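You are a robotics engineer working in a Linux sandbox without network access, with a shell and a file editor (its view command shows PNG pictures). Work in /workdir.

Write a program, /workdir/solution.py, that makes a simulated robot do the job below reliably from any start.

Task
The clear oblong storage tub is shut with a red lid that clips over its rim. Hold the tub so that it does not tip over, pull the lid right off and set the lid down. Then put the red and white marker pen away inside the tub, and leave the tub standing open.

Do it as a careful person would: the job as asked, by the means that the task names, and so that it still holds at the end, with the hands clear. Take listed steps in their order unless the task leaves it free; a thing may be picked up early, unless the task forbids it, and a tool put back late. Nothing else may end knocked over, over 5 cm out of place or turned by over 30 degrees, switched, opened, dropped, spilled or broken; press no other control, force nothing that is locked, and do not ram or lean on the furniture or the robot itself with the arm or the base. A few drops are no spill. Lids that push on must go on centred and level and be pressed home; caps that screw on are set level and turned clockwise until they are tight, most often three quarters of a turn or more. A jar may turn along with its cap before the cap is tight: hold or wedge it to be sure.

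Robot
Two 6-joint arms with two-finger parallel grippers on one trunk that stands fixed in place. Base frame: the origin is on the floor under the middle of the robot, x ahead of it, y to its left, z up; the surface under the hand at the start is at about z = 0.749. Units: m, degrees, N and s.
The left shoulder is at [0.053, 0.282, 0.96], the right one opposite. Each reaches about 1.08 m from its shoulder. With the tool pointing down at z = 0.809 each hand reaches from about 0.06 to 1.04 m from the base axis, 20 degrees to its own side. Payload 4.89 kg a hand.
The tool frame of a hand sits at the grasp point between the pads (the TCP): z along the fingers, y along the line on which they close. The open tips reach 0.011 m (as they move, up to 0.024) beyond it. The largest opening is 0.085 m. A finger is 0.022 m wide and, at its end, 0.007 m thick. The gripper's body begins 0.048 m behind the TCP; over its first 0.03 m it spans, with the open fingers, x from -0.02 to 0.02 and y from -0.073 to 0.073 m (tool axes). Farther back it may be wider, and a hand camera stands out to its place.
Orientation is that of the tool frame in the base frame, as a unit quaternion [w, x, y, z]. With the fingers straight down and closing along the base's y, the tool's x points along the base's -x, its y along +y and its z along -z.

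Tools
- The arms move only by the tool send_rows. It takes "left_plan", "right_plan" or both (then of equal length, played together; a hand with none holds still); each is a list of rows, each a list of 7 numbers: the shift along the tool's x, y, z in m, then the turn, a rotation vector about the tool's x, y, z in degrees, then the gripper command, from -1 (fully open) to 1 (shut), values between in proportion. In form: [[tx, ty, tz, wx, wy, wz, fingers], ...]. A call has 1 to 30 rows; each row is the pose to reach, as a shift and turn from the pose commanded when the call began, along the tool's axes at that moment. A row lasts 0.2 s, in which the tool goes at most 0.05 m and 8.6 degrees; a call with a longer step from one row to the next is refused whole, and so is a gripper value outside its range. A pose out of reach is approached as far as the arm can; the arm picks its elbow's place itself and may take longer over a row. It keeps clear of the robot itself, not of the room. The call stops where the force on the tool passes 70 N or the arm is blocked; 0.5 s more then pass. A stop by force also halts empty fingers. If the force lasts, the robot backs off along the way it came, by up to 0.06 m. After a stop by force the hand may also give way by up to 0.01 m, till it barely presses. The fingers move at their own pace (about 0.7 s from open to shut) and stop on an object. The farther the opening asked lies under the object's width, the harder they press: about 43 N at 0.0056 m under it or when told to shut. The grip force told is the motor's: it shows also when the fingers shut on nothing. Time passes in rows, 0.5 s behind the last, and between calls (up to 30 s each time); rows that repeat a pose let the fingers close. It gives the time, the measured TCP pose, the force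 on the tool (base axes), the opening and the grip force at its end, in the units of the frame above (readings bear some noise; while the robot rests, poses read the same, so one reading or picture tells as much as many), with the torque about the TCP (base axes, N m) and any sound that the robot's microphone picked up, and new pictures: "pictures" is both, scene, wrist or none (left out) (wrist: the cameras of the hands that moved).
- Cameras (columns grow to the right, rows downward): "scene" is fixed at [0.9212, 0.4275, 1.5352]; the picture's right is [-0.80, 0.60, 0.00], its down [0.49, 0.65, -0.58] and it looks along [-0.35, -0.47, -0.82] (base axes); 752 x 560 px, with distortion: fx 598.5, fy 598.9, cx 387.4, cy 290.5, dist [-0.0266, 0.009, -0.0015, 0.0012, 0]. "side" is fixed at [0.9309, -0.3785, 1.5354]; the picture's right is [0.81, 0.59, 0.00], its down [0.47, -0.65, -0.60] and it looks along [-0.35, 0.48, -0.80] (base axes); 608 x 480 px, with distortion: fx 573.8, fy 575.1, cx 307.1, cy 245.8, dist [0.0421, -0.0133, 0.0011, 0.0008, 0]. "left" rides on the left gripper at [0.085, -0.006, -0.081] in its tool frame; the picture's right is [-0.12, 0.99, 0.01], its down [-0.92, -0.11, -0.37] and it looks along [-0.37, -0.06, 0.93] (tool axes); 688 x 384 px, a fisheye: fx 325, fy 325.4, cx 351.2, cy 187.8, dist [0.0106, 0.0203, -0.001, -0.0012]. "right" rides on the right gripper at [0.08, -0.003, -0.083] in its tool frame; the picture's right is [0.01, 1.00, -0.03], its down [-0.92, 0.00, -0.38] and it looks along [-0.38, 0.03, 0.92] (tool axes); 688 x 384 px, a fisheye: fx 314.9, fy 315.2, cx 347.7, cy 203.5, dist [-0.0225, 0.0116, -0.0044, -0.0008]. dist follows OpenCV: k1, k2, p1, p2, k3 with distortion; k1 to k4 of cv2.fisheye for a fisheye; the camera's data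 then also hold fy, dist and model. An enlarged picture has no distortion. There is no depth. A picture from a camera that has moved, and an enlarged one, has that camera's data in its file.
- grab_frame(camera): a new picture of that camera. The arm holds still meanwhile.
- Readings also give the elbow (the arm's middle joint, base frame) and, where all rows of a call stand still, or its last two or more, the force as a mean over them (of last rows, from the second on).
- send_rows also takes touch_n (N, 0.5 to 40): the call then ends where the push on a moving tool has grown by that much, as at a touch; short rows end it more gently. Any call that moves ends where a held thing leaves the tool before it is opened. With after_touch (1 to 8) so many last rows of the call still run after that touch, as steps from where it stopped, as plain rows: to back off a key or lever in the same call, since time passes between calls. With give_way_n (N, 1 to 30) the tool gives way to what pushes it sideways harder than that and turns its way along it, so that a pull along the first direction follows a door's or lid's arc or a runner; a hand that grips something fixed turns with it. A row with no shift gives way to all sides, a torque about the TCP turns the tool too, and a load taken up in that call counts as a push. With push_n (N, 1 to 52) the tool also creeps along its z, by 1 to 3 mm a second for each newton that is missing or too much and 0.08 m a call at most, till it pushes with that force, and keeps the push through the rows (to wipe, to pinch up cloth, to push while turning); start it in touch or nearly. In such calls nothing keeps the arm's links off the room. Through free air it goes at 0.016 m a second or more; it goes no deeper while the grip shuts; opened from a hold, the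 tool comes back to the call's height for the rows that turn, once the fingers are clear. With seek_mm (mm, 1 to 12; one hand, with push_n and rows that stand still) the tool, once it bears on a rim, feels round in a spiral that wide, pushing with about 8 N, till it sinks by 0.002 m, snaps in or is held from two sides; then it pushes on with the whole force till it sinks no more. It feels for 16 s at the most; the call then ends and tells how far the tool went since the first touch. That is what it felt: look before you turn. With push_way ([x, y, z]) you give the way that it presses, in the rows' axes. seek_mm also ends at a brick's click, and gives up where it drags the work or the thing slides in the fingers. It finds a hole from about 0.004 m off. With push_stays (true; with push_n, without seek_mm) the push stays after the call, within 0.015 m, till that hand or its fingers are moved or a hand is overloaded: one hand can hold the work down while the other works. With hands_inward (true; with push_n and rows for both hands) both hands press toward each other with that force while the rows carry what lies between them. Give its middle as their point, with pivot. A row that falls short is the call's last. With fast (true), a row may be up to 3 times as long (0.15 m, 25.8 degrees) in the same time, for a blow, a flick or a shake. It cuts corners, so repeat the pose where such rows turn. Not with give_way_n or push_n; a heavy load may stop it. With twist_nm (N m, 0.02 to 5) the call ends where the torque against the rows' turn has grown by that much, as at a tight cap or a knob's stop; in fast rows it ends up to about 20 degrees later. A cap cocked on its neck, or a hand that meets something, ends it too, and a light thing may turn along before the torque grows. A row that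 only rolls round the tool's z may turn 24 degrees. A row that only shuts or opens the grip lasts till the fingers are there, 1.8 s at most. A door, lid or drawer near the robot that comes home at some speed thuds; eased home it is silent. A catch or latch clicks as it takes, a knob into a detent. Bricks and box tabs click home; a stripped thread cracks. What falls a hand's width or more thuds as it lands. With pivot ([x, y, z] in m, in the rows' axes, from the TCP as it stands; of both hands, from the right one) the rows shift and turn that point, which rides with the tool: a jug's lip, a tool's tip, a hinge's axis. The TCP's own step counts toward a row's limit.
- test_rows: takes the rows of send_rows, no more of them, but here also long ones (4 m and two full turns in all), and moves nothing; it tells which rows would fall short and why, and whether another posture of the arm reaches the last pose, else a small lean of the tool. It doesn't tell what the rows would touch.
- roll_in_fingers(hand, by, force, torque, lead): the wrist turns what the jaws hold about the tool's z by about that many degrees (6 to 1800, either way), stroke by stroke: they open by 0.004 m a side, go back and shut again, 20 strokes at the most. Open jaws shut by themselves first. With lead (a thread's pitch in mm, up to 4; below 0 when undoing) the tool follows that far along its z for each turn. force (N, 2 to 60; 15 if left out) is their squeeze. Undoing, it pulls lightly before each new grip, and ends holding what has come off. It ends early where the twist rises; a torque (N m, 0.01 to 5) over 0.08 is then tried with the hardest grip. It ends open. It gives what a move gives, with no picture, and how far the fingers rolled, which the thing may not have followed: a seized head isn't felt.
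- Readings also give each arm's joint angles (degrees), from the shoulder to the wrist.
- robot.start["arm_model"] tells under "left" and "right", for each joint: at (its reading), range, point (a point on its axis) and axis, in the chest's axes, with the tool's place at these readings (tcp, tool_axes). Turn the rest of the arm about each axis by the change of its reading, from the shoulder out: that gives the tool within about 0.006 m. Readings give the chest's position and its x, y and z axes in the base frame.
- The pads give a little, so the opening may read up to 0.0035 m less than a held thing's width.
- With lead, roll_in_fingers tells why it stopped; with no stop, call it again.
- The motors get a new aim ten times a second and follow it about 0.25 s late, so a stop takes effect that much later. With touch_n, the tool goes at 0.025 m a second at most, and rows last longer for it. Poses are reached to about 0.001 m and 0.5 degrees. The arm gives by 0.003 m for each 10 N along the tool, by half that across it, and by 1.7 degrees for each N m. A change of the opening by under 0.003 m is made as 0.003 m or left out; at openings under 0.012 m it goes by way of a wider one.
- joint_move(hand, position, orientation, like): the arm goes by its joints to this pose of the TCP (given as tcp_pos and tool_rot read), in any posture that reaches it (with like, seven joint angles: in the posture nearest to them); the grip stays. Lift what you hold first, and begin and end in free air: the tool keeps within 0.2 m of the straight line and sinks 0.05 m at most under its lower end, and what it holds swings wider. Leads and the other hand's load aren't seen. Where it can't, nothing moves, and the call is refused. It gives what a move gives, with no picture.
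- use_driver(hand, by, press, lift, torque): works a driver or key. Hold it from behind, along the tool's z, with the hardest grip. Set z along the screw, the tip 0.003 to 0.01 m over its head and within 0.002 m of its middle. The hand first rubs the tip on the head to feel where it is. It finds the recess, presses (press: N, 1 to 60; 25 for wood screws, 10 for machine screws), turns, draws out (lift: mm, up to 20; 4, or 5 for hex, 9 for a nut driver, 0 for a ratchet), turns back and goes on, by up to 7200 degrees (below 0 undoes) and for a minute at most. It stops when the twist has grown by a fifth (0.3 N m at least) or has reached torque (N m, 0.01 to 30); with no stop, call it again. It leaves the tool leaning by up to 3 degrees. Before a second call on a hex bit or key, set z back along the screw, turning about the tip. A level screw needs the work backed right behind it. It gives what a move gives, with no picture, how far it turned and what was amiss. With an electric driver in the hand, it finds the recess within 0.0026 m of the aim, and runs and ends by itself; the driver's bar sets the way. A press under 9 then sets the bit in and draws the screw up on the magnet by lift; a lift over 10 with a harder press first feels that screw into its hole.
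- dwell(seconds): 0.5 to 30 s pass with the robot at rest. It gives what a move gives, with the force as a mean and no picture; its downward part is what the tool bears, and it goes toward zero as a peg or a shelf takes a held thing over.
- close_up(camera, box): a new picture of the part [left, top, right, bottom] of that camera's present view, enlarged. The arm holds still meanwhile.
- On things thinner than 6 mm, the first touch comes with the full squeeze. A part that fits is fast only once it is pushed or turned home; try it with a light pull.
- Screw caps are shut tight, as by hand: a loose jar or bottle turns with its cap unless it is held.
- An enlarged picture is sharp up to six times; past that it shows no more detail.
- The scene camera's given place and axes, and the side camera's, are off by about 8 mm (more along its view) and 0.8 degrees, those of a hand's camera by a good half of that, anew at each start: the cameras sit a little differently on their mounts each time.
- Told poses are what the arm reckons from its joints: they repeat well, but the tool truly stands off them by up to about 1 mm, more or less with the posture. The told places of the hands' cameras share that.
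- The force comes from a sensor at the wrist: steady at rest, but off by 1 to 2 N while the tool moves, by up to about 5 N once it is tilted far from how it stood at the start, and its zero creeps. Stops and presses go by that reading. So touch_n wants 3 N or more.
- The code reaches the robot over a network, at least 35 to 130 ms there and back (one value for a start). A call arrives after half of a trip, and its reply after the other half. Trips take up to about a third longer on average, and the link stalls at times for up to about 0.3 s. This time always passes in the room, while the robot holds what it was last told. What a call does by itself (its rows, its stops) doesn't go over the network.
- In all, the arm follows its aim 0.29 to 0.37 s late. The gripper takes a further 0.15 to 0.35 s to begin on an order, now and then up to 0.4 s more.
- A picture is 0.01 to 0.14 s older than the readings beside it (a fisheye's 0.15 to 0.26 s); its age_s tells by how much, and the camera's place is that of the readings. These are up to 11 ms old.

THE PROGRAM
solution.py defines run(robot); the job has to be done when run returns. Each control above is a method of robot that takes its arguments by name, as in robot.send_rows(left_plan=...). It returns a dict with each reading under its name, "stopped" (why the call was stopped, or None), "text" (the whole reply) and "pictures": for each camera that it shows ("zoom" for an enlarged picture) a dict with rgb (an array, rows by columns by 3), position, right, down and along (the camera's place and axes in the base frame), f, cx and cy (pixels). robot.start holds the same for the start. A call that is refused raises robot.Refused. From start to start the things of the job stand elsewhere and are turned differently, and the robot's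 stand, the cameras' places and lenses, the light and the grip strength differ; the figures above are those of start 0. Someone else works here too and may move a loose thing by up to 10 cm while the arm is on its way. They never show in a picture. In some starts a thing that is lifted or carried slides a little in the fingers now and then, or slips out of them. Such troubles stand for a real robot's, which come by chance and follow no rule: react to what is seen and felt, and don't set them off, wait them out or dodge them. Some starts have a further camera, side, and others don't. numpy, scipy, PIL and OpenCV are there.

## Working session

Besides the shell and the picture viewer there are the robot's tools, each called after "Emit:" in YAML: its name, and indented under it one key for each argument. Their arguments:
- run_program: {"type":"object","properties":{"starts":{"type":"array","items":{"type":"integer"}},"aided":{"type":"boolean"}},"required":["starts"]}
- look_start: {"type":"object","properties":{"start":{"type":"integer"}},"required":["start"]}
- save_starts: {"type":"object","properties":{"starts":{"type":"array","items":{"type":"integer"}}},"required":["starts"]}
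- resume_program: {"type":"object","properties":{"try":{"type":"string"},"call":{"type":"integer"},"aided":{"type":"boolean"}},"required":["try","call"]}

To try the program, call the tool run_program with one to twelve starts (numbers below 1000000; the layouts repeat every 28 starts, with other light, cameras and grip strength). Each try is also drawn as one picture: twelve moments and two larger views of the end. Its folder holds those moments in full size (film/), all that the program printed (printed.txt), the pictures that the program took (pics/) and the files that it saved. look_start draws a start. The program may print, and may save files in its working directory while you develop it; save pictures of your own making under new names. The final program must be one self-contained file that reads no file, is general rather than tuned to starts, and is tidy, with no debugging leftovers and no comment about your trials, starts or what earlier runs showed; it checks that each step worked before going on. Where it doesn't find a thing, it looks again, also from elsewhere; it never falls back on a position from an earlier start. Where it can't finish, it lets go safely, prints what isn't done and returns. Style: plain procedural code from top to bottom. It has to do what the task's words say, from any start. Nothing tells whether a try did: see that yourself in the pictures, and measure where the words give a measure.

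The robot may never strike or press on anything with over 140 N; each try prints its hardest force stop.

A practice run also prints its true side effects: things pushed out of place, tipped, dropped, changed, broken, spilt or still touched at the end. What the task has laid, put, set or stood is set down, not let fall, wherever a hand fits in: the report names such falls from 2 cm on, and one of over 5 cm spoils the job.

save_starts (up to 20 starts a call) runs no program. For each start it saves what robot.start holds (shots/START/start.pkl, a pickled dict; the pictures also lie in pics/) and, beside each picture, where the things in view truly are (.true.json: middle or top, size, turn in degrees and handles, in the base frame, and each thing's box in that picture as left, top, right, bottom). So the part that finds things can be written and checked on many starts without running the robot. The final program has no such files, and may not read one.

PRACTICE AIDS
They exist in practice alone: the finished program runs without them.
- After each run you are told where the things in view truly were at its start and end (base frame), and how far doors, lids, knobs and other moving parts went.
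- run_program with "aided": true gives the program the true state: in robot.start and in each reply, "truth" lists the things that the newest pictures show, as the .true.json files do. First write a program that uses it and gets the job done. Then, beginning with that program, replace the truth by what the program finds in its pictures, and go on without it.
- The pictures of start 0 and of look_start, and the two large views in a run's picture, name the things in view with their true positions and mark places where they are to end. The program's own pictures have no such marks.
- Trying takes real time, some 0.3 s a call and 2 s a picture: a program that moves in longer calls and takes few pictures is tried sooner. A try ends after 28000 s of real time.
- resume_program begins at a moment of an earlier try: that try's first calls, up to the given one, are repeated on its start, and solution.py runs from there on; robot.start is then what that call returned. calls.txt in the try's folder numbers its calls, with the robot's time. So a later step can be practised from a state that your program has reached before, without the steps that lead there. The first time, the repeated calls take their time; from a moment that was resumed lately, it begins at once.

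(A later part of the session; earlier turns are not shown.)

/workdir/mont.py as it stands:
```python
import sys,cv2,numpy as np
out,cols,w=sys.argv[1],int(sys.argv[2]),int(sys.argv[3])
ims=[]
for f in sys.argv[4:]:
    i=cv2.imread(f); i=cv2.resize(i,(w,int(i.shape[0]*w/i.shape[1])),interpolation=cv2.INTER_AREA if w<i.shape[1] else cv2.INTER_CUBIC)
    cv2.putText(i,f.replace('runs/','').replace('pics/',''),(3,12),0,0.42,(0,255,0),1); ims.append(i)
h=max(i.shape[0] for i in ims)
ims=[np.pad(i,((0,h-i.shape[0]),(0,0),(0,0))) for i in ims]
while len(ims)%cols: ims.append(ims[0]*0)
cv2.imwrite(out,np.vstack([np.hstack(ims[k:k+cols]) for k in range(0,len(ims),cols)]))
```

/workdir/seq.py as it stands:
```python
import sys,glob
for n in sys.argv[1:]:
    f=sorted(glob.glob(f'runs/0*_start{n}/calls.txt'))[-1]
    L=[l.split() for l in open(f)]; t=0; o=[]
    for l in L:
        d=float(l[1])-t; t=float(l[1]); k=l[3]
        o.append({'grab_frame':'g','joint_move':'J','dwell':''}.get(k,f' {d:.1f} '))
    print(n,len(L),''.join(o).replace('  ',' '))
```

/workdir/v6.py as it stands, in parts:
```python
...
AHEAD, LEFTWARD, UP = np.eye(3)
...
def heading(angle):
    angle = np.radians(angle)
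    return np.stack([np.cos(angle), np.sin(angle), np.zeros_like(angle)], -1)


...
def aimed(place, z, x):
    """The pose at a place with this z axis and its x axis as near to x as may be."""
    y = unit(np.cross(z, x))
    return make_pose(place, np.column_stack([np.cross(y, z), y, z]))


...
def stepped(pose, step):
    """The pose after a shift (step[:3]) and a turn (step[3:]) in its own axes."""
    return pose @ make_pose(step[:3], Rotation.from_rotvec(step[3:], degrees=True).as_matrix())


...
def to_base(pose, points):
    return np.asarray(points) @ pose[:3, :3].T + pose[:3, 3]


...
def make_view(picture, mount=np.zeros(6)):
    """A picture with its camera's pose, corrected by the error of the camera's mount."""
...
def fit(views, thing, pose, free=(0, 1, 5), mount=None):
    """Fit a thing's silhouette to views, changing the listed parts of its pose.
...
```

Emit:
run_program:
  starts: [168,169,170,171,172,173,174,175,176,177,178,179]

```text
start 168: the program ran to its end; ended at 469 s after 214 calls; force stops 0; side effects: none; picture: runs/067_start168/film.png
truly, at the start (base frame, m): trimmings tub middle [0.837, 0.156, 0.779], turned -57.0 degrees; marker pen middle [0.714, -0.175, 0.758], turned 31.0 degrees; small spray bottle trigger middle [0.765, -0.249, 0.929], turned to -0.0 degrees (shut 0.0, open 20.0); small spray bottle middle [0.789, -0.268, 0.861], turned -39.0 degrees; hand vacuum power button middle [0.529, -0.51, 0.901], slid to -0.0 (shut 0.0, open 0.002); box lid middle [0.877, -0.144, 0.838], turned -152.0 degrees; hand vacuum middle [0.568, -0.439, 0.825], turned -119.0 degrees; gift box middle [0.877, -0.144, 0.794], turned -152.0 degrees; kitchen scale tare button middle [0.731, -0.457, 0.768], slid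 to -0.0 (shut 0.0, open 0.002)
truly, at the end (base frame, m): trimmings tub middle [0.839, 0.157, 0.779], turned -56.0 degrees; marker pen middle [0.714, -0.175, 0.758], turned 31.0 degrees; hand vacuum power button middle [0.529, -0.51, 0.901], slid to -0.0 (shut 0.0, open 0.002); hand vacuum middle [0.568, -0.439, 0.825], turned -119.0 degrees; small spray bottle trigger middle [0.765, -0.249, 0.929], turned to -0.0 degrees (shut 0.0, open 20.0); lid middle [0.642, -0.105, 0.757], turned -108.0 degrees; small spray bottle middle [0.789, -0.268, 0.861], turned -39.0 degrees; kitchen scale tare button middle [0.731, -0.457, 0.768], slid to -0.0 (shut 0.0, open 0.002)
truly, parts that move: small spray bottle trigger turns from 0 (shut) to 20 (open) degrees: -0 at the start, -0 to -0 on the way, -0 at the end; hand vacuum power button slides from 0 (shut) to 2 (open) mm: -0 at the start, -0 to -0 on the way, -0 at the end; kitchen scale tare button slides from 0 (shut) to 2 (open) mm: -0 at the start, -0 to -0 on the way, -0 at the end; top pedestal drawer slides from 0 (shut) to 455 (open) mm: 0 at the start, 0 to 0 on the way, 0 at the end; ink pad lid turns from 0 (shut) to 178 (open) degrees: -0 at the start, -0 to -0 on the way, -0 at the end
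Stopped, because the lid does not lie flat on the table. Not done: setting the lid down, putting the pen into the tub, making sure that the lid still lies on the table.

start 169: the program ran to its end; ended at 180 s after 88 calls; force stops 0; side effects: none; picture: runs/067_start169/film.png
truly, at the start (base frame, m): trimmings tub middle [0.865, 0.086, 0.785], turned -35.0 degrees; marker pen middle [0.646, -0.158, 0.764], turned -141.0 degrees; small spray bottle trigger middle [0.82, -0.333, 0.935], turned to -0.0 degrees (shut 0.0, open 20.0); lid middle [0.865, 0.086, 0.814], turned -35.0 degrees; box lid middle [0.895, -0.181, 0.851], turned -137.0 degrees; small spray bottle middle [0.85, -0.334, 0.867], turned -2.0 degrees; hand vacuum power button middle [0.545, -0.561, 0.907], slid to -0.0 (shut 0.0, open 0.002)
truly, at the end (base frame, m): trimmings tub middle [0.866, 0.086, 0.785], turned -35.0 degrees; marker pen middle [0.867, 0.087, 0.768], turned 145.0 degrees; hand vacuum power button middle [0.545, -0.561, 0.907], slid to -0.0 (shut 0.0, open 0.002); lid middle [0.508, -0.323, 0.768], turned -137.0 degrees; hand vacuum middle [0.603, -0.507, 0.831], turned -137.0 degrees
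truly, parts that move: small spray bottle trigger turns from 0 (shut) to 20 (open) degrees: -0 at the start, -0 to -0 on the way, -0 at the end; hand vacuum power button slides from 0 (shut) to 2 (open) mm: -0 at the start, -0 to -0 on the way, -0 at the end; kitchen scale tare button slides from 0 (shut) to 2 (open) mm: -0 at the start, -0 to -0 on the way, -0 at the end; top pedestal drawer slides from 0 (shut) to 455 (open) mm: 0 at the start, 0 to 0 on the way, 0 at the end; ink pad lid turns from 0 (shut) to 178 (open) degrees: -0 at the start, -0 to -0 on the way, -0 at the end; glue gun power key slides from 0 (shut) to 2 (open) mm: -0 at the start, -0 to -0 on the way, -0 at the end
The lid lies on the table, and the pen is inside the open tub.

start 170: the program ran to its end; ended at 172 s after 86 calls; force stops 0; side effects: none; picture: runs/067_start170/film.png
truly, at the start (base frame, m): trimmings tub middle [0.863, 0.267, 0.786], turned -57.0 degrees; marker pen middle [0.773, 0.077, 0.765], turned -112.0 degrees; small spray bottle trigger middle [0.819, -0.095, 0.936], turned to -0.0 degrees (shut 0.0, open 20.0); small spray bottle middle [0.84, -0.118, 0.868], turned -47.0 degrees; hand vacuum power button middle [0.635, -0.431, 0.908], slid to -0.0 (shut 0.0, open 0.002); lid middle [0.863, 0.267, 0.815], turned -57.0 degrees; hand vacuum middle [0.685, -0.369, 0.832], turned -129.0 degrees
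truly, at the end (base frame, m): trimmings tub middle [0.863, 0.268, 0.786], turned -56.0 degrees; marker pen middle [0.864, 0.267, 0.769], turned 124.0 degrees; hand vacuum power button middle [0.635, -0.431, 0.908], slid to -0.0 (shut 0.0, open 0.002); hand vacuum middle [0.685, -0.369, 0.832], turned -129.0 degrees
truly, parts that move: small spray bottle trigger turns from 0 (shut) to 20 (open) degrees: -0 at the start, -0 to -0 on the way, -0 at the end; hand vacuum power button slides from 0 (shut) to 2 (open) mm: -0 at the start, -0 to -0 on the way, -0 at the end; top pedestal drawer slides from 0 (shut) to 455 (open) mm: 0 at the start, 0 to 0 on the way, 0 at the end
The lid lies on the table, and the pen is inside the open tub.

start 171: the program ran to its end; ended at 179 s after 86 calls; force stops 1, the hardest at 70 N; side effects: none; picture: runs/067_start171/film.png
truly, at the start (base frame, m): trimmings tub middle [0.817, 0.216, 0.787], turned -47.0 degrees; marker pen middle [0.529, -0.155, 0.766], turned -80.0 degrees; small spray bottle trigger middle [0.805, -0.169, 0.937], turned to -0.0 degrees (shut 0.0, open 20.0); hand vacuum power button middle [0.55, -0.4, 0.909], slid to -0.0 (shut 0.0, open 0.002); small spray bottle middle [0.82, -0.196, 0.869], turned -62.0 degrees; box lid middle [0.867, -0.059, 0.851], turned -140.0 degrees; hand vacuum middle [0.62, -0.36, 0.833], turned -150.0 degrees; lid middle [0.817, 0.216, 0.816], turned -47.0 degrees; gift box middle [0.867, -0.059, 0.804], turned -140.0 degrees
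truly, at the end (base frame, m): trimmings tub middle [0.818, 0.217, 0.787], turned -47.0 degrees; marker pen middle [0.821, 0.216, 0.77], turned 133.0 degrees; hand vacuum power button middle [0.55, -0.4, 0.909], slid to -0.0 (shut 0.0, open 0.002); hand vacuum middle [0.62, -0.36, 0.833], turned -150.0 degrees
truly, parts that move: small spray bottle trigger turns from 0 (shut) to 20 (open) degrees: -0 at the start, -0 to -0 on the way, -0 at the end; hand vacuum power button slides from 0 (shut) to 2 (open) mm: -0 at the start, -0 to -0 on the way, -0 at the end; kitchen scale tare button slides from 0 (shut) to 2 (open) mm: -0 at the start, -0 to -0 on the way, -0 at the end; ink pad lid turns from 0 (shut) to 178 (open) degrees: -0 at the start, -0 to -0 on the way, -0 at the end; top pedestal drawer slides from 0 (shut) to 455 (open) mm: 0 at the start, 0 to 0 on the way, 0 at the end
The lid lies on the table, and the pen is inside the open tub.

start 172: the program ran to its end; ended at 172 s after 88 calls; force stops 0; side effects: none; picture: runs/067_start172/film.png
truly, at the start (base frame, m): trimmings tub middle [0.873, 0.081, 0.779], turned -50.0 degrees; marker pen middle [0.754, -0.098, 0.758], turned 5.0 degrees; small spray bottle trigger middle [0.721, -0.29, 0.929], turned to -0.0 degrees (shut 0.0, open 20.0); small spray bottle middle [0.742, -0.312, 0.861], turned -46.0 degrees; hand vacuum power button middle [0.512, -0.552, 0.901], slid to -0.0 (shut 0.0, open 0.002); hand vacuum middle [0.582, -0.513, 0.825], turned -151.0 degrees; box lid middle [0.881, -0.229, 0.842], turned -118.0 degrees; lid middle [0.873, 0.081, 0.808], turned -50.0 degrees; gift box middle [0.881, -0.229, 0.796], turned -118.0 degrees
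truly, at the end (base frame, m): trimmings tub middle [0.873, 0.081, 0.779], turned -51.0 degrees; marker pen middle [0.874, 0.081, 0.762], turned 130.0 degrees; hand vacuum power button middle [0.512, -0.552, 0.901], slid to -0.0 (shut 0.0, open 0.002); hand vacuum middle [0.582, -0.513, 0.825], turned -151.0 degrees; small spray bottle trigger middle [0.721, -0.29, 0.929], turned to -0.0 degrees (shut 0.0, open 20.0); lid middle [0.627, -0.239, 0.763], turned -108.0 degrees
truly, parts that move: small spray bottle trigger turns from 0 (shut) to 20 (open) degrees: -0 at the start, -0 to -0 on the way, -0 at the end; hand vacuum power button slides from 0 (shut) to 2 (open) mm: -0 at the start, -0 to -0 on the way, -0 at the end; kitchen scale tare button slides from 0 (shut) to 2 (open) mm: -0 at the start, -0 to -0 on the way, -0 at the end; top pedestal drawer slides from 0 (shut) to 455 (open) mm: 0 at the start, 0 to 0 on the way, 0 at the end; ink pad lid turns from 0 (shut) to 178 (open) degrees: -0 at the start, -0 to -0 on the way, -0 at the end
The lid lies on the table, and the pen is inside the open tub.

start 173: the program ran to its end; ended at 171 s after 86 calls; force stops 0; side effects: none; picture: runs/067_start173/film.png
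truly, at the start (base frame, m): trimmings tub middle [0.851, 0.104, 0.776], turned -55.0 degrees; marker pen middle [0.639, -0.099, 0.755], turned -84.0 degrees; small spray bottle trigger middle [0.779, -0.252, 0.926], turned to -0.0 degrees (shut 0.0, open 20.0); small spray bottle middle [0.777, -0.282, 0.858], turned -92.0 degrees; hand vacuum power button middle [0.542, -0.55, 0.898], slid to -0.0 (shut 0.0, open 0.002); hand vacuum middle [0.598, -0.493, 0.822], turned -134.0 degrees; box lid middle [0.879, -0.185, 0.839], turned -127.0 degrees; gift box middle [0.879, -0.185, 0.792], turned -127.0 degrees; kitchen scale tare button middle [0.78, -0.473, 0.765], slid to -0.0 (shut 0.0, open 0.002); ink pad lid middle [0.709, -0.575, 0.761], turned to -0.0 degrees (shut 0.0, open 178.0)
truly, at the end (base frame, m): trimmings tub middle [0.852, 0.104, 0.776], turned -55.0 degrees; marker pen middle [0.85, 0.105, 0.759], turned -55.0 degrees; hand vacuum power button middle [0.542, -0.55, 0.898], slid to -0.0 (shut 0.0, open 0.002); hand vacuum middle [0.598, -0.493, 0.822], turned -134.0 degrees; lid middle [0.544, -0.266, 0.759], turned -119.0 degrees
truly, parts that move: small spray bottle trigger turns from 0 (shut) to 20 (open) degrees: -0 at the start, -0 to -0 on the way, -0 at the end; hand vacuum power button slides from 0 (shut) to 2 (open) mm: -0 at the start, -0 to -0 on the way, -0 at the end; kitchen scale tare button slides from 0 (shut) to 2 (open) mm: -0 at the start, -0 to -0 on the way, -0 at the end; ink pad lid turns from 0 (shut) to 178 (open) degrees: -0 at the start, -0 to -0 on the way, -0 at the end; top pedestal drawer slides from 0 (shut) to 455 (open) mm: 0 at the start, 0 to 0 on the way, 0 at the end
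The lid lies on the table, and the pen is inside the open tub.

start 174: the program ran to its end; ended at 173 s after 89 calls; force stops 0; side effects: none; picture: runs/067_start174/film.png
truly, at the start (base frame, m): trimmings tub middle [0.81, 0.124, 0.778], turned -59.0 degrees; marker pen middle [0.545, -0.082, 0.757], turned -164.0 degrees; small spray bottle trigger middle [0.7, -0.276, 0.928], turned to -0.0 degrees (shut 0.0, open 20.0); small spray bottle middle [0.695, -0.306, 0.86], turned -101.0 degrees; lid middle [0.81, 0.124, 0.807], turned -59.0 degrees; hand vacuum power button middle [0.512, -0.524, 0.9], slid to -0.0 (shut 0.0, open 0.002); box lid middle [0.848, -0.209, 0.843], turned -122.0 degrees; hand vacuum middle [0.544, -0.45, 0.823], turned -113.0 degrees; gift box middle [0.848, -0.209, 0.795], turned -122.0 degrees
truly, at the end (base frame, m): trimmings tub middle [0.81, 0.124, 0.778], turned -59.0 degrees; marker pen middle [0.812, 0.123, 0.761], turned 121.0 degrees; hand vacuum power button middle [0.512, -0.524, 0.9], slid to -0.0 (shut 0.0, open 0.002); hand vacuum middle [0.544, -0.45, 0.823], turned -113.0 degrees; small spray bottle trigger middle [0.7, -0.276, 0.928], turned to -0.0 degrees (shut 0.0, open 20.0); lid middle [0.531, -0.247, 0.761], turned -135.0 degrees; small spray bottle middle [0.695, -0.306, 0.86], turned -101.0 degrees
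truly, parts that move: small spray bottle trigger turns from 0 (shut) to 20 (open) degrees: -0 at the start, -0 to -0 on the way, -0 at the end; hand vacuum power button slides from 0 (shut) to 2 (open) mm: -0 at the start, -0 to -0 on the way, -0 at the end; kitchen scale tare button slides from 0 (shut) to 2 (open) mm: -0 at the start, -0 to -0 on the way, -0 at the end; top pedestal drawer slides from 0 (shut) to 455 (open) mm: 0 at the start, 0 to 0 on the way, 0 at the end; ink pad lid turns from 0 (shut) to 178 (open) degrees: -0 at the start, -0 to -0 on the way, -0 at the end
The lid lies on the table, and the pen is inside the open tub.

start 175: the program ran to its end; ended at 170 s after 87 calls; force stops 0; side effects: none; picture: runs/067_start175/film.png
truly, at the start (base frame, m): trimmings tub middle [0.874, 0.157, 0.783], turned -25.0 degrees; marker pen middle [0.784, -0.026, 0.762], turned 140.0 degrees; small spray bottle trigger middle [0.809, -0.214, 0.933], turned to -0.0 degrees (shut 0.0, open 20.0); small spray bottle middle [0.83, -0.236, 0.866], turned -45.0 degrees; box lid middle [0.928, -0.132, 0.848], turned -115.0 degrees; hand vacuum power button middle [0.634, -0.52, 0.905], slid to -0.0 (shut 0.0, open 0.002); hand vacuum middle [0.668, -0.447, 0.829], turned -115.0 degrees; lid middle [0.874, 0.157, 0.813], turned -25.0 degrees; gift box middle [0.928, -0.132, 0.801], turned -115.0 degrees; kitchen scale tare button middle [0.835, -0.43, 0.772], slid to -0.0 (shut 0.0, open 0.002)
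truly, at the end (base frame, m): trimmings tub middle [0.874, 0.157, 0.784], turned -25.0 degrees; marker pen middle [0.876, 0.155, 0.767], turned 155.0 degrees; hand vacuum power button middle [0.634, -0.52, 0.905], slid to -0.0 (shut 0.0, open 0.002); hand vacuum middle [0.668, -0.447, 0.829], turned -115.0 degrees
truly, parts that move: small spray bottle trigger turns from 0 (shut) to 20 (open) degrees: -0 at the start, -0 to -0 on the way, -0 at the end; hand vacuum power button slides from 0 (shut) to 2 (open) mm: -0 at the start, -0 to -0 on the way, -0 at the end; kitchen scale tare button slides from 0 (shut) to 2 (open) mm: -0 at the start, -0 to -0 on the way, -0 at the end; top pedestal drawer slides from 0 (shut) to 455 (open) mm: 0 at the start, 0 to 0 on the way, 0 at the end; glue gun trigger slides from 0 (shut) to 11 (open) mm: -0 at the start, -0 to -0 on the way, -0 at the end
The lid lies on the table, and the pen is inside the open tub.

start 176: the program ran to its end; ended at 181 s after 87 calls; force stops 0; side effects: none; picture: runs/067_start176/film.png
truly, at the start (base frame, m): trimmings tub middle [0.849, 0.117, 0.79], turned -48.0 degrees; marker pen middle [0.729, -0.038, 0.769], turned -61.0 degrees; small spray bottle trigger middle [0.763, -0.276, 0.94], turned to -0.0 degrees (shut 0.0, open 20.0); small spray bottle middle [0.763, -0.306, 0.872], turned -89.0 degrees; lid middle [0.849, 0.117, 0.819], turned -48.0 degrees; hand vacuum power button middle [0.588, -0.542, 0.912], slid to -0.0 (shut 0.0, open 0.002); hand vacuum middle [0.607, -0.464, 0.835], turned -103.0 degrees
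truly, at the end (base frame, m): trimmings tub middle [0.849, 0.116, 0.79], turned -48.0 degrees; marker pen middle [0.848, 0.117, 0.773], turned -48.0 degrees; hand vacuum power button middle [0.588, -0.542, 0.912], slid to -0.0 (shut 0.0, open 0.002); hand vacuum middle [0.607, -0.464, 0.835], turned -103.0 degrees; small spray bottle trigger middle [0.763, -0.276, 0.94], turned to -0.0 degrees (shut 0.0, open 20.0)
truly, parts that move: small spray bottle trigger turns from 0 (shut) to 20 (open) degrees: -0 at the start, -0 to -0 on the way, -0 at the end; hand vacuum power button slides from 0 (shut) to 2 (open) mm: -0 at the start, -0 to -0 on the way, -0 at the end; kitchen scale tare button slides from 0 (shut) to 2 (open) mm: -0 at the start, -0 to -0 on the way, -0 at the end; top pedestal drawer slides from 0 (shut) to 455 (open) mm: 0 at the start, 0 to 0 on the way, 0 at the end
The lid lies on the table, and the pen is inside the open tub.

start 177: the program ran to its end; ended at 182 s after 87 calls; force stops 0; side effects: none; picture: runs/067_start177/film.png
truly, at the start (base frame, m): trimmings tub middle [0.572, 0.601, 0.771], turned -3.0 degrees; marker pen middle [0.584, 0.317, 0.75], turned -7.0 degrees; hand vacuum power button middle [0.729, -0.086, 0.893], slid to -0.0 (shut 0.0, open 0.002); small spray bottle trigger middle [0.73, 0.269, 0.921], turned to -0.0 degrees (shut 0.0, open 20.0); hand vacuum middle [0.709, -0.009, 0.817], turned -76.0 degrees; small spray bottle middle [0.755, 0.252, 0.853], turned -33.0 degrees; lid middle [0.572, 0.601, 0.8], turned -3.0 degrees; box lid middle [0.827, 0.355, 0.832], turned -129.0 degrees
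truly, at the end (base frame, m): trimmings tub middle [0.571, 0.6, 0.771], turned -3.0 degrees; marker pen middle [0.573, 0.6, 0.754], turned 176.0 degrees; small spray bottle trigger middle [0.73, 0.269, 0.921], turned to -0.0 degrees (shut 0.0, open 20.0)
truly, parts that move: hand vacuum power button slides from 0 (shut) to 2 (open) mm: -0 at the start, -0 to -0 on the way, -0 at the end; small spray bottle trigger turns from 0 (shut) to 20 (open) degrees: -0 at the start, -0 to -0 on the way, -0 at the end; kitchen scale tare button slides from 0 (shut) to 2 (open) mm: -0 at the start, -0 to -0 on the way, -0 at the end; ink pad lid turns from 0 (shut) to 178 (open) degrees: -0 at the start, -0 to -0 on the way, -0 at the end
The lid lies on the table, and the pen is inside the open tub.

start 178: the program ran to its end; ended at 171 s after 88 calls; force stops 0; side effects: none; picture: runs/067_start178/film.png
truly, at the start (base frame, m): trimmings tub middle [0.868, 0.0, 0.786], turned -50.0 degrees; marker pen middle [0.663, -0.193, 0.765], turned 20.0 degrees; small spray bottle trigger middle [0.729, -0.354, 0.936], turned to -0.0 degrees (shut 0.0, open 20.0); hand vacuum power button middle [0.487, -0.6, 0.908], slid to -0.0 (shut 0.0, open 0.002); small spray bottle middle [0.757, -0.366, 0.868], turned -22.0 degrees; hand vacuum middle [0.559, -0.564, 0.831], turned -153.0 degrees; box lid middle [0.856, -0.269, 0.854], turned -142.0 degrees
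truly, at the end (base frame, m): trimmings tub middle [0.868, -0.001, 0.786], turned -50.0 degrees; marker pen middle [0.87, -0.001, 0.769], turned 130.0 degrees; hand vacuum power button middle [0.487, -0.6, 0.908], slid to -0.0 (shut 0.0, open 0.002); hand vacuum middle [0.559, -0.564, 0.831], turned -153.0 degrees; small spray bottle trigger middle [0.729, -0.354, 0.936], turned to -0.0 degrees (shut 0.0, open 20.0); lid middle [0.591, -0.36, 0.769], turned -142.0 degrees
truly, parts that move: small spray bottle trigger turns from 0 (shut) to 20 (open) degrees: -0 at the start, -0 to -0 on the way, -0 at the end; hand vacuum power button slides from 0 (shut) to 2 (open) mm: -0 at the start, -0 to -0 on the way, -0 at the end; kitchen scale tare button slides from 0 (shut) to 2 (open) mm: -0 at the start, -0 to -0 on the way, -0 at the end; ink pad lid turns from 0 (shut) to 178 (open) degrees: -0 at the start, -0 to -0 on the way, -0 at the end; top pedestal drawer slides from 0 (shut) to 455 (open) mm: 0 at the start, 0 to 0 on the way, 0 at the end
The lid lies on the table, and the pen is inside the open tub.

start 179: the program ran to its end; ended at 170 s after 85 calls; force stops 0; side effects: none; picture: runs/067_start179/film.png
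truly, at the start (base frame, m): trimmings tub middle [0.828, 0.121, 0.788], turned -60.0 degrees; marker pen middle [0.584, -0.1, 0.766], turned 72.0 degrees; small spray bottle trigger middle [0.745, -0.229, 0.938], turned to -0.0 degrees (shut 0.0, open 20.0); small spray bottle middle [0.756, -0.258, 0.87], turned -69.0 degrees; lid middle [0.828, 0.121, 0.817], turned -60.0 degrees; hand vacuum power button middle [0.491, -0.521, 0.909], slid to -0.0 (shut 0.0, open 0.002); box lid middle [0.874, -0.187, 0.855], turned -149.0 degrees; hand vacuum middle [0.558, -0.477, 0.833], turned -147.0 degrees
truly, at the end (base frame, m): trimmings tub middle [0.828, 0.121, 0.788], turned -60.0 degrees; marker pen middle [0.83, 0.12, 0.77], turned 120.0 degrees; hand vacuum power button middle [0.491, -0.521, 0.909], slid to -0.0 (shut 0.0, open 0.002); hand vacuum middle [0.558, -0.477, 0.833], turned -147.0 degrees; lid middle [0.467, -0.28, 0.771], turned -120.0 degrees; small spray bottle trigger middle [0.745, -0.229, 0.938], turned to -0.0 degrees (shut 0.0, open 20.0)
truly, parts that move: small spray bottle trigger turns from 0 (shut) to 20 (open) degrees: -0 at the start, -0 to -0 on the way, -0 at the end; hand vacuum power button slides from 0 (shut) to 2 (open) mm: -0 at the start, -0 to -0 on the way, -0 at the end; top pedestal drawer slides from 0 (shut) to 455 (open) mm: 0 at the start, 0 to 0 on the way, 0 at the end; ink pad lid turns from 0 (shut) to 178 (open) degrees: -0 at the start, -0 to -0 on the way, -0 at the end
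The lid lies on the table, and the pen is inside the open tub.
```

```bash
cd /workdir && python seq.py 168 171 169; ls runs/067_start168/pics | grep png | tr '\n' ' '; python mont.py /tmp/m.png 3 600 $(ls runs/067_start168/pics/*.png | tail -n +15 | head -9)
```

```text
168 214 ggJJgJgJgJ 5.1 g 3.7 g 4.5 g 1.9 JgJ 2.2 4.3 3.2 1.2 1.7 5.3 gggg 7.5 3.1 3.1 1.7 2.1 JgJ 1.6 3.0 2.1 JgJgJ 2.5 3.5 1.9 4.9 5.7 1.8 3.1 2.1 JgJgJ 2.5 3.5 1.7 4.8 5.5 1.9 3.1 2.1 JgJgJ 2.5 3.5 1.9 4.9 5.7 1.8 3.1 1.9 JgJgJ 2.5 3.5 1.9 4.9 5.7 1.9 3.0 2.1 JgJgJ 2.5 3.4 1.9 4.9 5.5 1.9 3.1 2.3 JgJgJ 2.5 3.5 1.8 4.9 5.7 1.9 3.1 1.9 JgJgJ 2.5 3.5 1.7 4.9 5.7 2.2 3.1 1.9 JgJgJ 2.5 3.5 1.7 4.9 5.7 1.8 3.1 2.3 JgJgJ 2.4 3.5 1.9 4.9 5.7 1.9 3.1 2.0 JgJgJ 2.5 3.5 1.9 4.8 5.7 1.9 3.1 2.1 1.3 5.0 1.3 5.1 
171 86 ggJJgJgJgJ 5.2 g 3.7 g 4.3 g 2.2 JgJ 2.3 4.4 3.0 1.4 1.7 5.4 g 7.3 4.3 2.2 3.3 2.2 2.1 JgJ 1.8 3.1 2.2 JgJgJgJ 2.5 g 3.6 g 1.8 6.9 6.7 1.6 g 4.2 4.7 5.9 3.0 2.1 JgJgJgJgg
169 88 ggJJgJgJgJ 5.2 g 3.8 g 4.4 g 2.2 Jg 2.5 J 2.4 4.4 3.0 1.5 1.9 5.4 g 8.9 3.6 4.4 2.2 3.4 2.2 1.9 JgJ 1.7 1.7 3.2 2.2 JgJgJgJ 2.4 g 3.6 g 2.0 6.9 3.3 g 4.3 4.7 2.6 3.0 2.4 JgJgJgJgg
000_left.png 000_right.png 000_scene.png 000_side.png 001_scene.png 002_scene.png 008_left.png 011_left.png 015_left.png 021_left.png 023_left.png 026_left.png 031_right.png 044_scene.png 045_side.png 046_right.png 047_left.png 058_right.png 068_left.png 072_left.png 090_left.png 093_left.png 110_left.png 113_left.png 129_left.png 132_left.png 148_left.png 151_left.png 166_left.png 169_left.png 184_left.png 187_left.png 202_left.png 205_left.png 220_left.png 223_left.png 237_left.png 241_left.png 
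```

View /tmp/m.png

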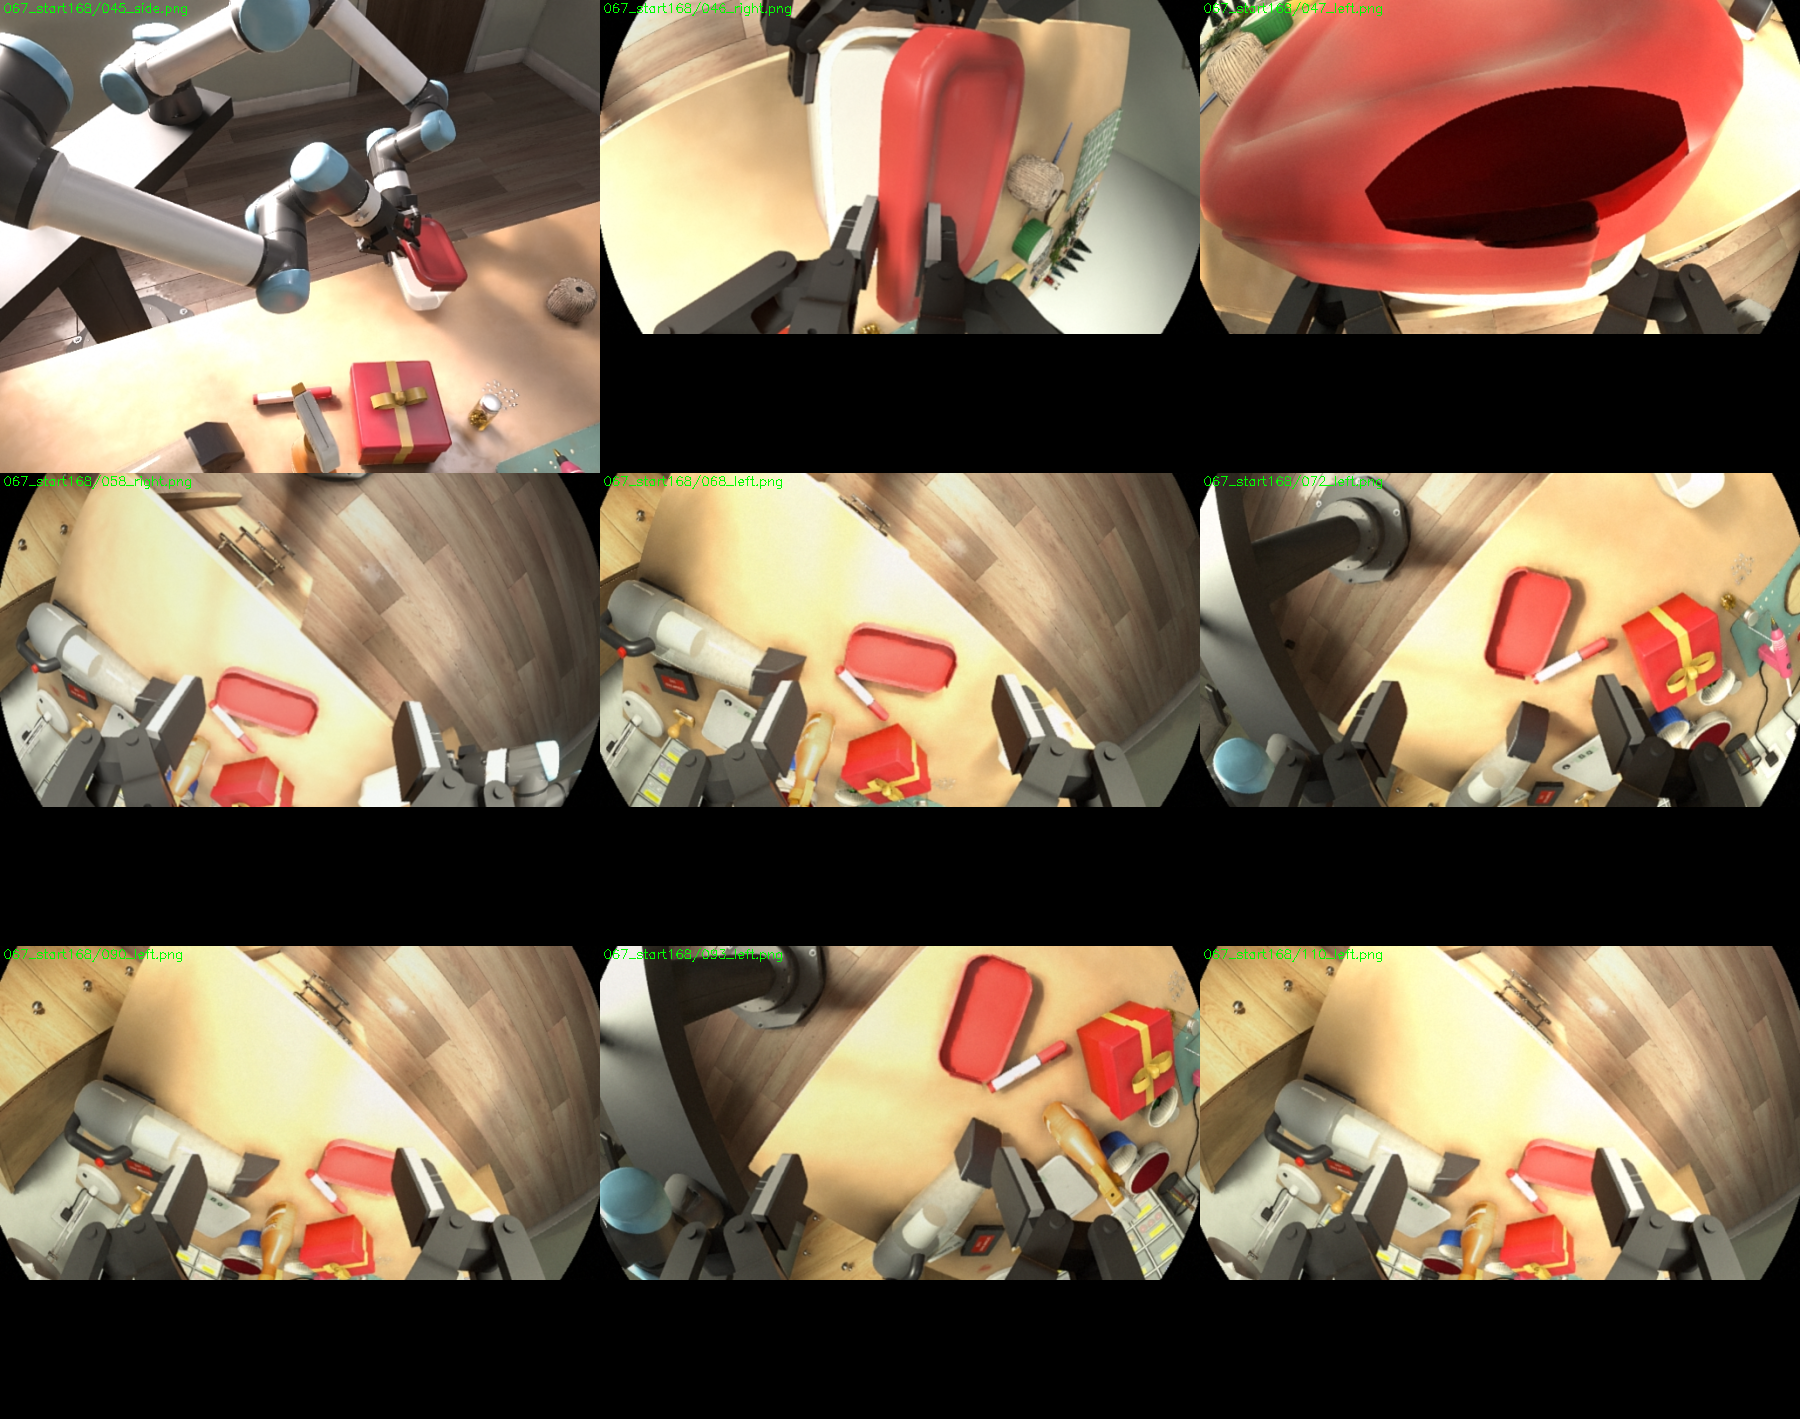

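```bash
cd /workdir && tail -22 runs/067_start171/calls.txt; cat t16.py | head -40; cat > solution.py <<'E'
def run(robot):
    s=robot.start
    print([l[:400] for l in s['text'].split('\n') if not l.startswith(('right','chest'))])
E
```

```text
65 135.8 s send_rows
66 142.5 s send_rows
67 144.1 s send_rows
68 144.2 s grab_frame
69 148.4 s send_rows
70 153.1 s send_rows
71 159.0 s send_rows
72 162.0 s send_rows
73 164.1 s send_rows
74 165.5 s joint_move
75 166.6 s dwell
76 166.7 s grab_frame
77 168.9 s joint_move
78 170.0 s dwell
79 170.1 s grab_frame
80 173.0 s joint_move
81 174.1 s dwell
82 174.2 s grab_frame
83 177.8 s joint_move
84 178.9 s dwell
85 179.0 s grab_frame
86 179.3 s grab_frame
import glob,re,numpy as np,sys,pickle
out=[]
for f in sorted(glob.glob('runs/0*/trace.txt')):
    if int(f[5:8])<int(sys.argv[1]): continue
    try: log=pickle.load(open(f.replace('trace.txt','log.pkl'),'rb'))
    except Exception: continue
    t=[x for e in log if 'lay_lid' in e[1] or 'withdraw' in e[1] for x in e[4] or [] if x['name']=='trimmings tub']
    l=[x for e in log if 'lay_lid' in e[1] for x in e[4] or [] if x['name']=='lid']
    t0=[x for e in log for x in e[4] or [] if x['name']=='trimmings tub']
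    if not t: continue
    out.append(f"{f[6:8]}/{f[14:-10]}:{1000*(t[0]['centre'][2]-t0[0]['centre'][2]):.0f},{t[0]['tilt']},{l[0]['tilt'] if l else '-'}")
print(*out,sep='  ')
```

Emit:
resume_program:
  try: "067_start171"
  call: 71

```text
start 171: the program ran to its end; ended at 159 s after 0 calls; force stops 1, the hardest at 70 N; side effects: trimmings tub is still touched; picture: runs/068_start171/film.png
truly, at the start (base frame, m): trimmings tub middle [0.817, 0.216, 0.787], turned -47.0 degrees; marker pen middle [0.529, -0.155, 0.766], turned -80.0 degrees; small spray bottle trigger middle [0.805, -0.169, 0.937], turned to -0.0 degrees (shut 0.0, open 20.0); hand vacuum power button middle [0.55, -0.4, 0.909], slid to -0.0 (shut 0.0, open 0.002); small spray bottle middle [0.82, -0.196, 0.869], turned -62.0 degrees; box lid middle [0.867, -0.059, 0.851], turned -140.0 degrees; hand vacuum middle [0.62, -0.36, 0.833], turned -150.0 degrees; lid middle [0.817, 0.216, 0.816], turned -47.0 degrees; gift box middle [0.867, -0.059, 0.804], turned -140.0 degrees
truly, at the end (base frame, m): trimmings tub middle [0.818, 0.217, 0.787], turned -47.0 degrees; marker pen middle [0.821, 0.216, 0.77], turned 133.0 degrees; lid middle [0.712, 0.023, 0.771], turned -87.0 degrees; hand vacuum power button middle [0.55, -0.4, 0.909], slid to -0.0 (shut 0.0, open 0.002); ball of twine middle [1.032, 0.374, 0.79], turned -106.0 degrees; gift box middle [0.867, -0.059, 0.804], turned -140.0 degrees; box lid middle [0.867, -0.059, 0.851], turned -140.0 degrees; gold sequin jar middle [1.029, 0.018, 0.795], turned -131.0 degrees; gold sequin jar cap middle [1.029, 0.018, 0.83], turned -131.0 degrees; hand vacuum middle [0.62, -0.36, 0.833], turned -150.0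 degrees; neon yellow pom-pom middle [1.022, -0.113, 0.77], turned -115.0 degrees; neon yellow pom-pom middle [1.033, -0.109, 0.77], turned -115.0 degrees; light green pom-pom middle [1.015, -0.121, 0.77], turned -115.0 degrees; neon yellow pom-pom middle [1.043, -0.111, 0.77], turned -115.0 degrees; dark green pom-pom middle [1.028, -0.122, 0.779], turned -115.0 degrees; white pom-pom middle [1.028, -0.122, 0.77], turned -115.0 degrees
truly, parts that move: small spray bottle trigger turns from 0 (shut) to 20 (open) degrees: -0 at the start, -0 to -0 on the way, -0 at the end; hand vacuum power button slides from 0 (shut) to 2 (open) mm: -0 at the start, -0 to -0 on the way, -0 at the end; kitchen scale tare button slides from 0 (shut) to 2 (open) mm: -0 at the start, -0 to -0 on the way, -0 at the end; ink pad lid turns from 0 (shut) to 178 (open) degrees: -0 at the start, -0 to -0 on the way, -0 at the end; top pedestal drawer slides from 0 (shut) to 455 (open) mm: 0 at the start, 0 to 0 on the way, 0 at the end
['t: 159.0', 'left_tcp_pos: [0.819, 0.2161, 0.7973]', 'left_tool_rot: [-0.002, 0.393, 0.92, -0.001]', 'left_force: [0.0, -0.1, -0.2]', 'left_torque: [0.0, -0.01, 0.02]', 'left_width: 0.0172', 'left_finger_force: 0.1', 'left_joint angles: [5.2, 51.1, 0.0, 67.4, 118.3, 89.9, -41.1]', 'left_elbow: [0.389, 0.3828, 1.227]', "left joints allow a turn about the tool's z of: [130.0, -210.0]", 'stops so far: 1, the hardest at 70 N', 'stopped in row 3 (left hand): the force on the tool passed its limit at 70 N (the readings are from after the stop); the commanded pose is now the measured one']
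```

```bash
cd /workdir && cat > t19.py <<'E'
import json,sys,numpy as np
from PIL import Image
from v6 import *
np.set_printoptions(precision=4,suppress=True)
def load(p):
    d=json.load(open(p+'.json')); d['rgb']=np.array(Image.open(p+'.png').convert('RGB')); return make_view(d)
R='runs/067_start168/pics/'
vs=[load(R+n+'_left') for n in ('008','011','015','021','023','026')]
lid,mount,sh=fit(vs[:3],'lid',aimed([0.837,0.156,0.8],UP,heading(-57)),(0,1,2,5),np.zeros(6)); lid,mount,sh=fit(vs,'lid',lid,(0,1,2,5),mount); print(lid[:3,3],mount,sh)
for a,b in ('068','072'),('090','093'),('110','113'):
    views=[load(R+n+'_left') for n in (a,b)]
    for v in views: v.pose=stepped(v.told,mount)
    fits=[fit(views,'lid',stepped(aimed([0.642,-0.105,z],UP,heading(72)),np.array([0,0,0,r,0,0])),range(6)) for z in (0.755,0.785) for r in (0,70,-70)]
    for p,_,s in sorted(fits,key=itemgetter(2),reverse=True)[:3]: print(a,p[:3,3],'tilt %.0f'%np.degrees(np.arccos(p[2,2])),'%.2f'%s,to_base(p,[[0,.042,.0115],[0,-.042,.0115]])[:,2]-0.749)
E
python t19.py; python mont.py /tmp/m.png 3 600 $(ls runs/067_start171/pics/*.png | tail -n 9)
```

```text
[0.8366 0.1563 0.801 ] [ 0.0004 -0.0006 -0.0052 -0.1058  0.3409 -0.1932] 0.8166666666666667
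068 [ 0.641  -0.1046  0.7611] tilt 12 0.93 [0.0318 0.015 ]
068 [ 0.6416 -0.1056  0.7596] tilt 11 0.91 [0.0301 0.0137]
068 [ 0.6416 -0.1055  0.7596] tilt 11 0.88 [0.0301 0.0136]
090 [ 0.6414 -0.1039  0.7594] tilt 11 0.73 [0.0296 0.0138]
090 [ 0.6414 -0.1039  0.7594] tilt 11 0.71 [0.0296 0.0138]
090 [ 0.6414 -0.1039  0.7594] tilt 11 0.71 [0.0296 0.0138]
110 [ 0.6414 -0.1038  0.7592] tilt 11 0.74 [0.0294 0.0137]
110 [ 0.6414 -0.1037  0.7593] tilt 11 0.74 [0.0294 0.0137]
110 [ 0.6414 -0.1037  0.7594] tilt 11 0.74 [0.0295 0.0139]
```

View /tmp/m.png

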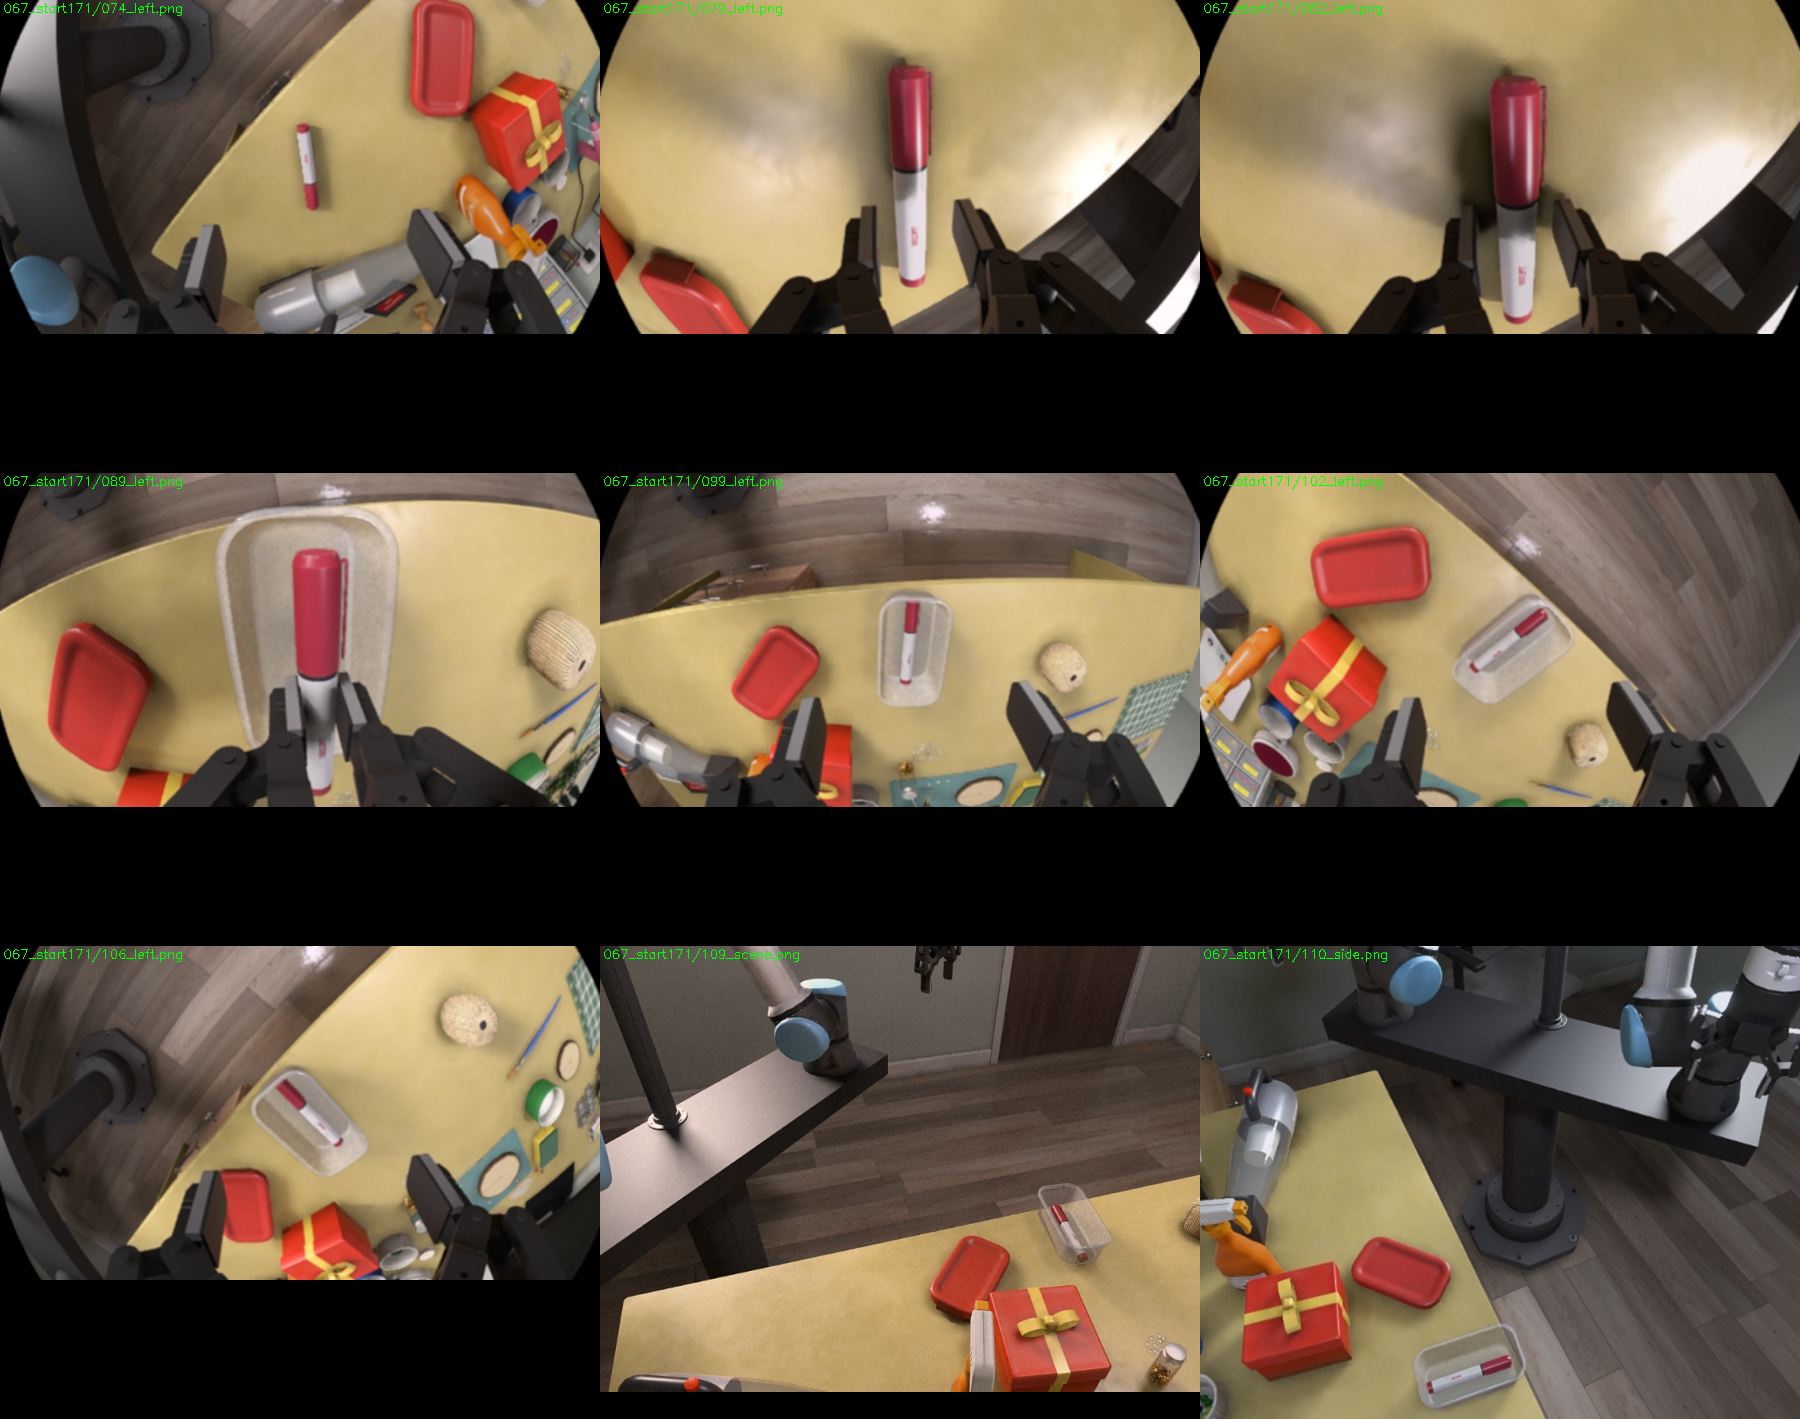

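```bash
cd /workdir && cat > solution.py <<'E'
def show(s):
    print([l[:300] for l in s['text'].split('\n') if not l.startswith(('right','chest','left_j','left j','left_e'))])
def run(robot):
    show(robot.start)
    w=robot.start['left_width']+0.007; f=1-2*w/0.085
    show(robot.dwell(seconds=0.5))
    show(robot.send_rows(left_plan=[[0,0,-0.0005*min(k,4),0,0,0,f] for k in range(1,7)]))
    show(robot.dwell(seconds=0.5))
E
```

```text
(no output)
```

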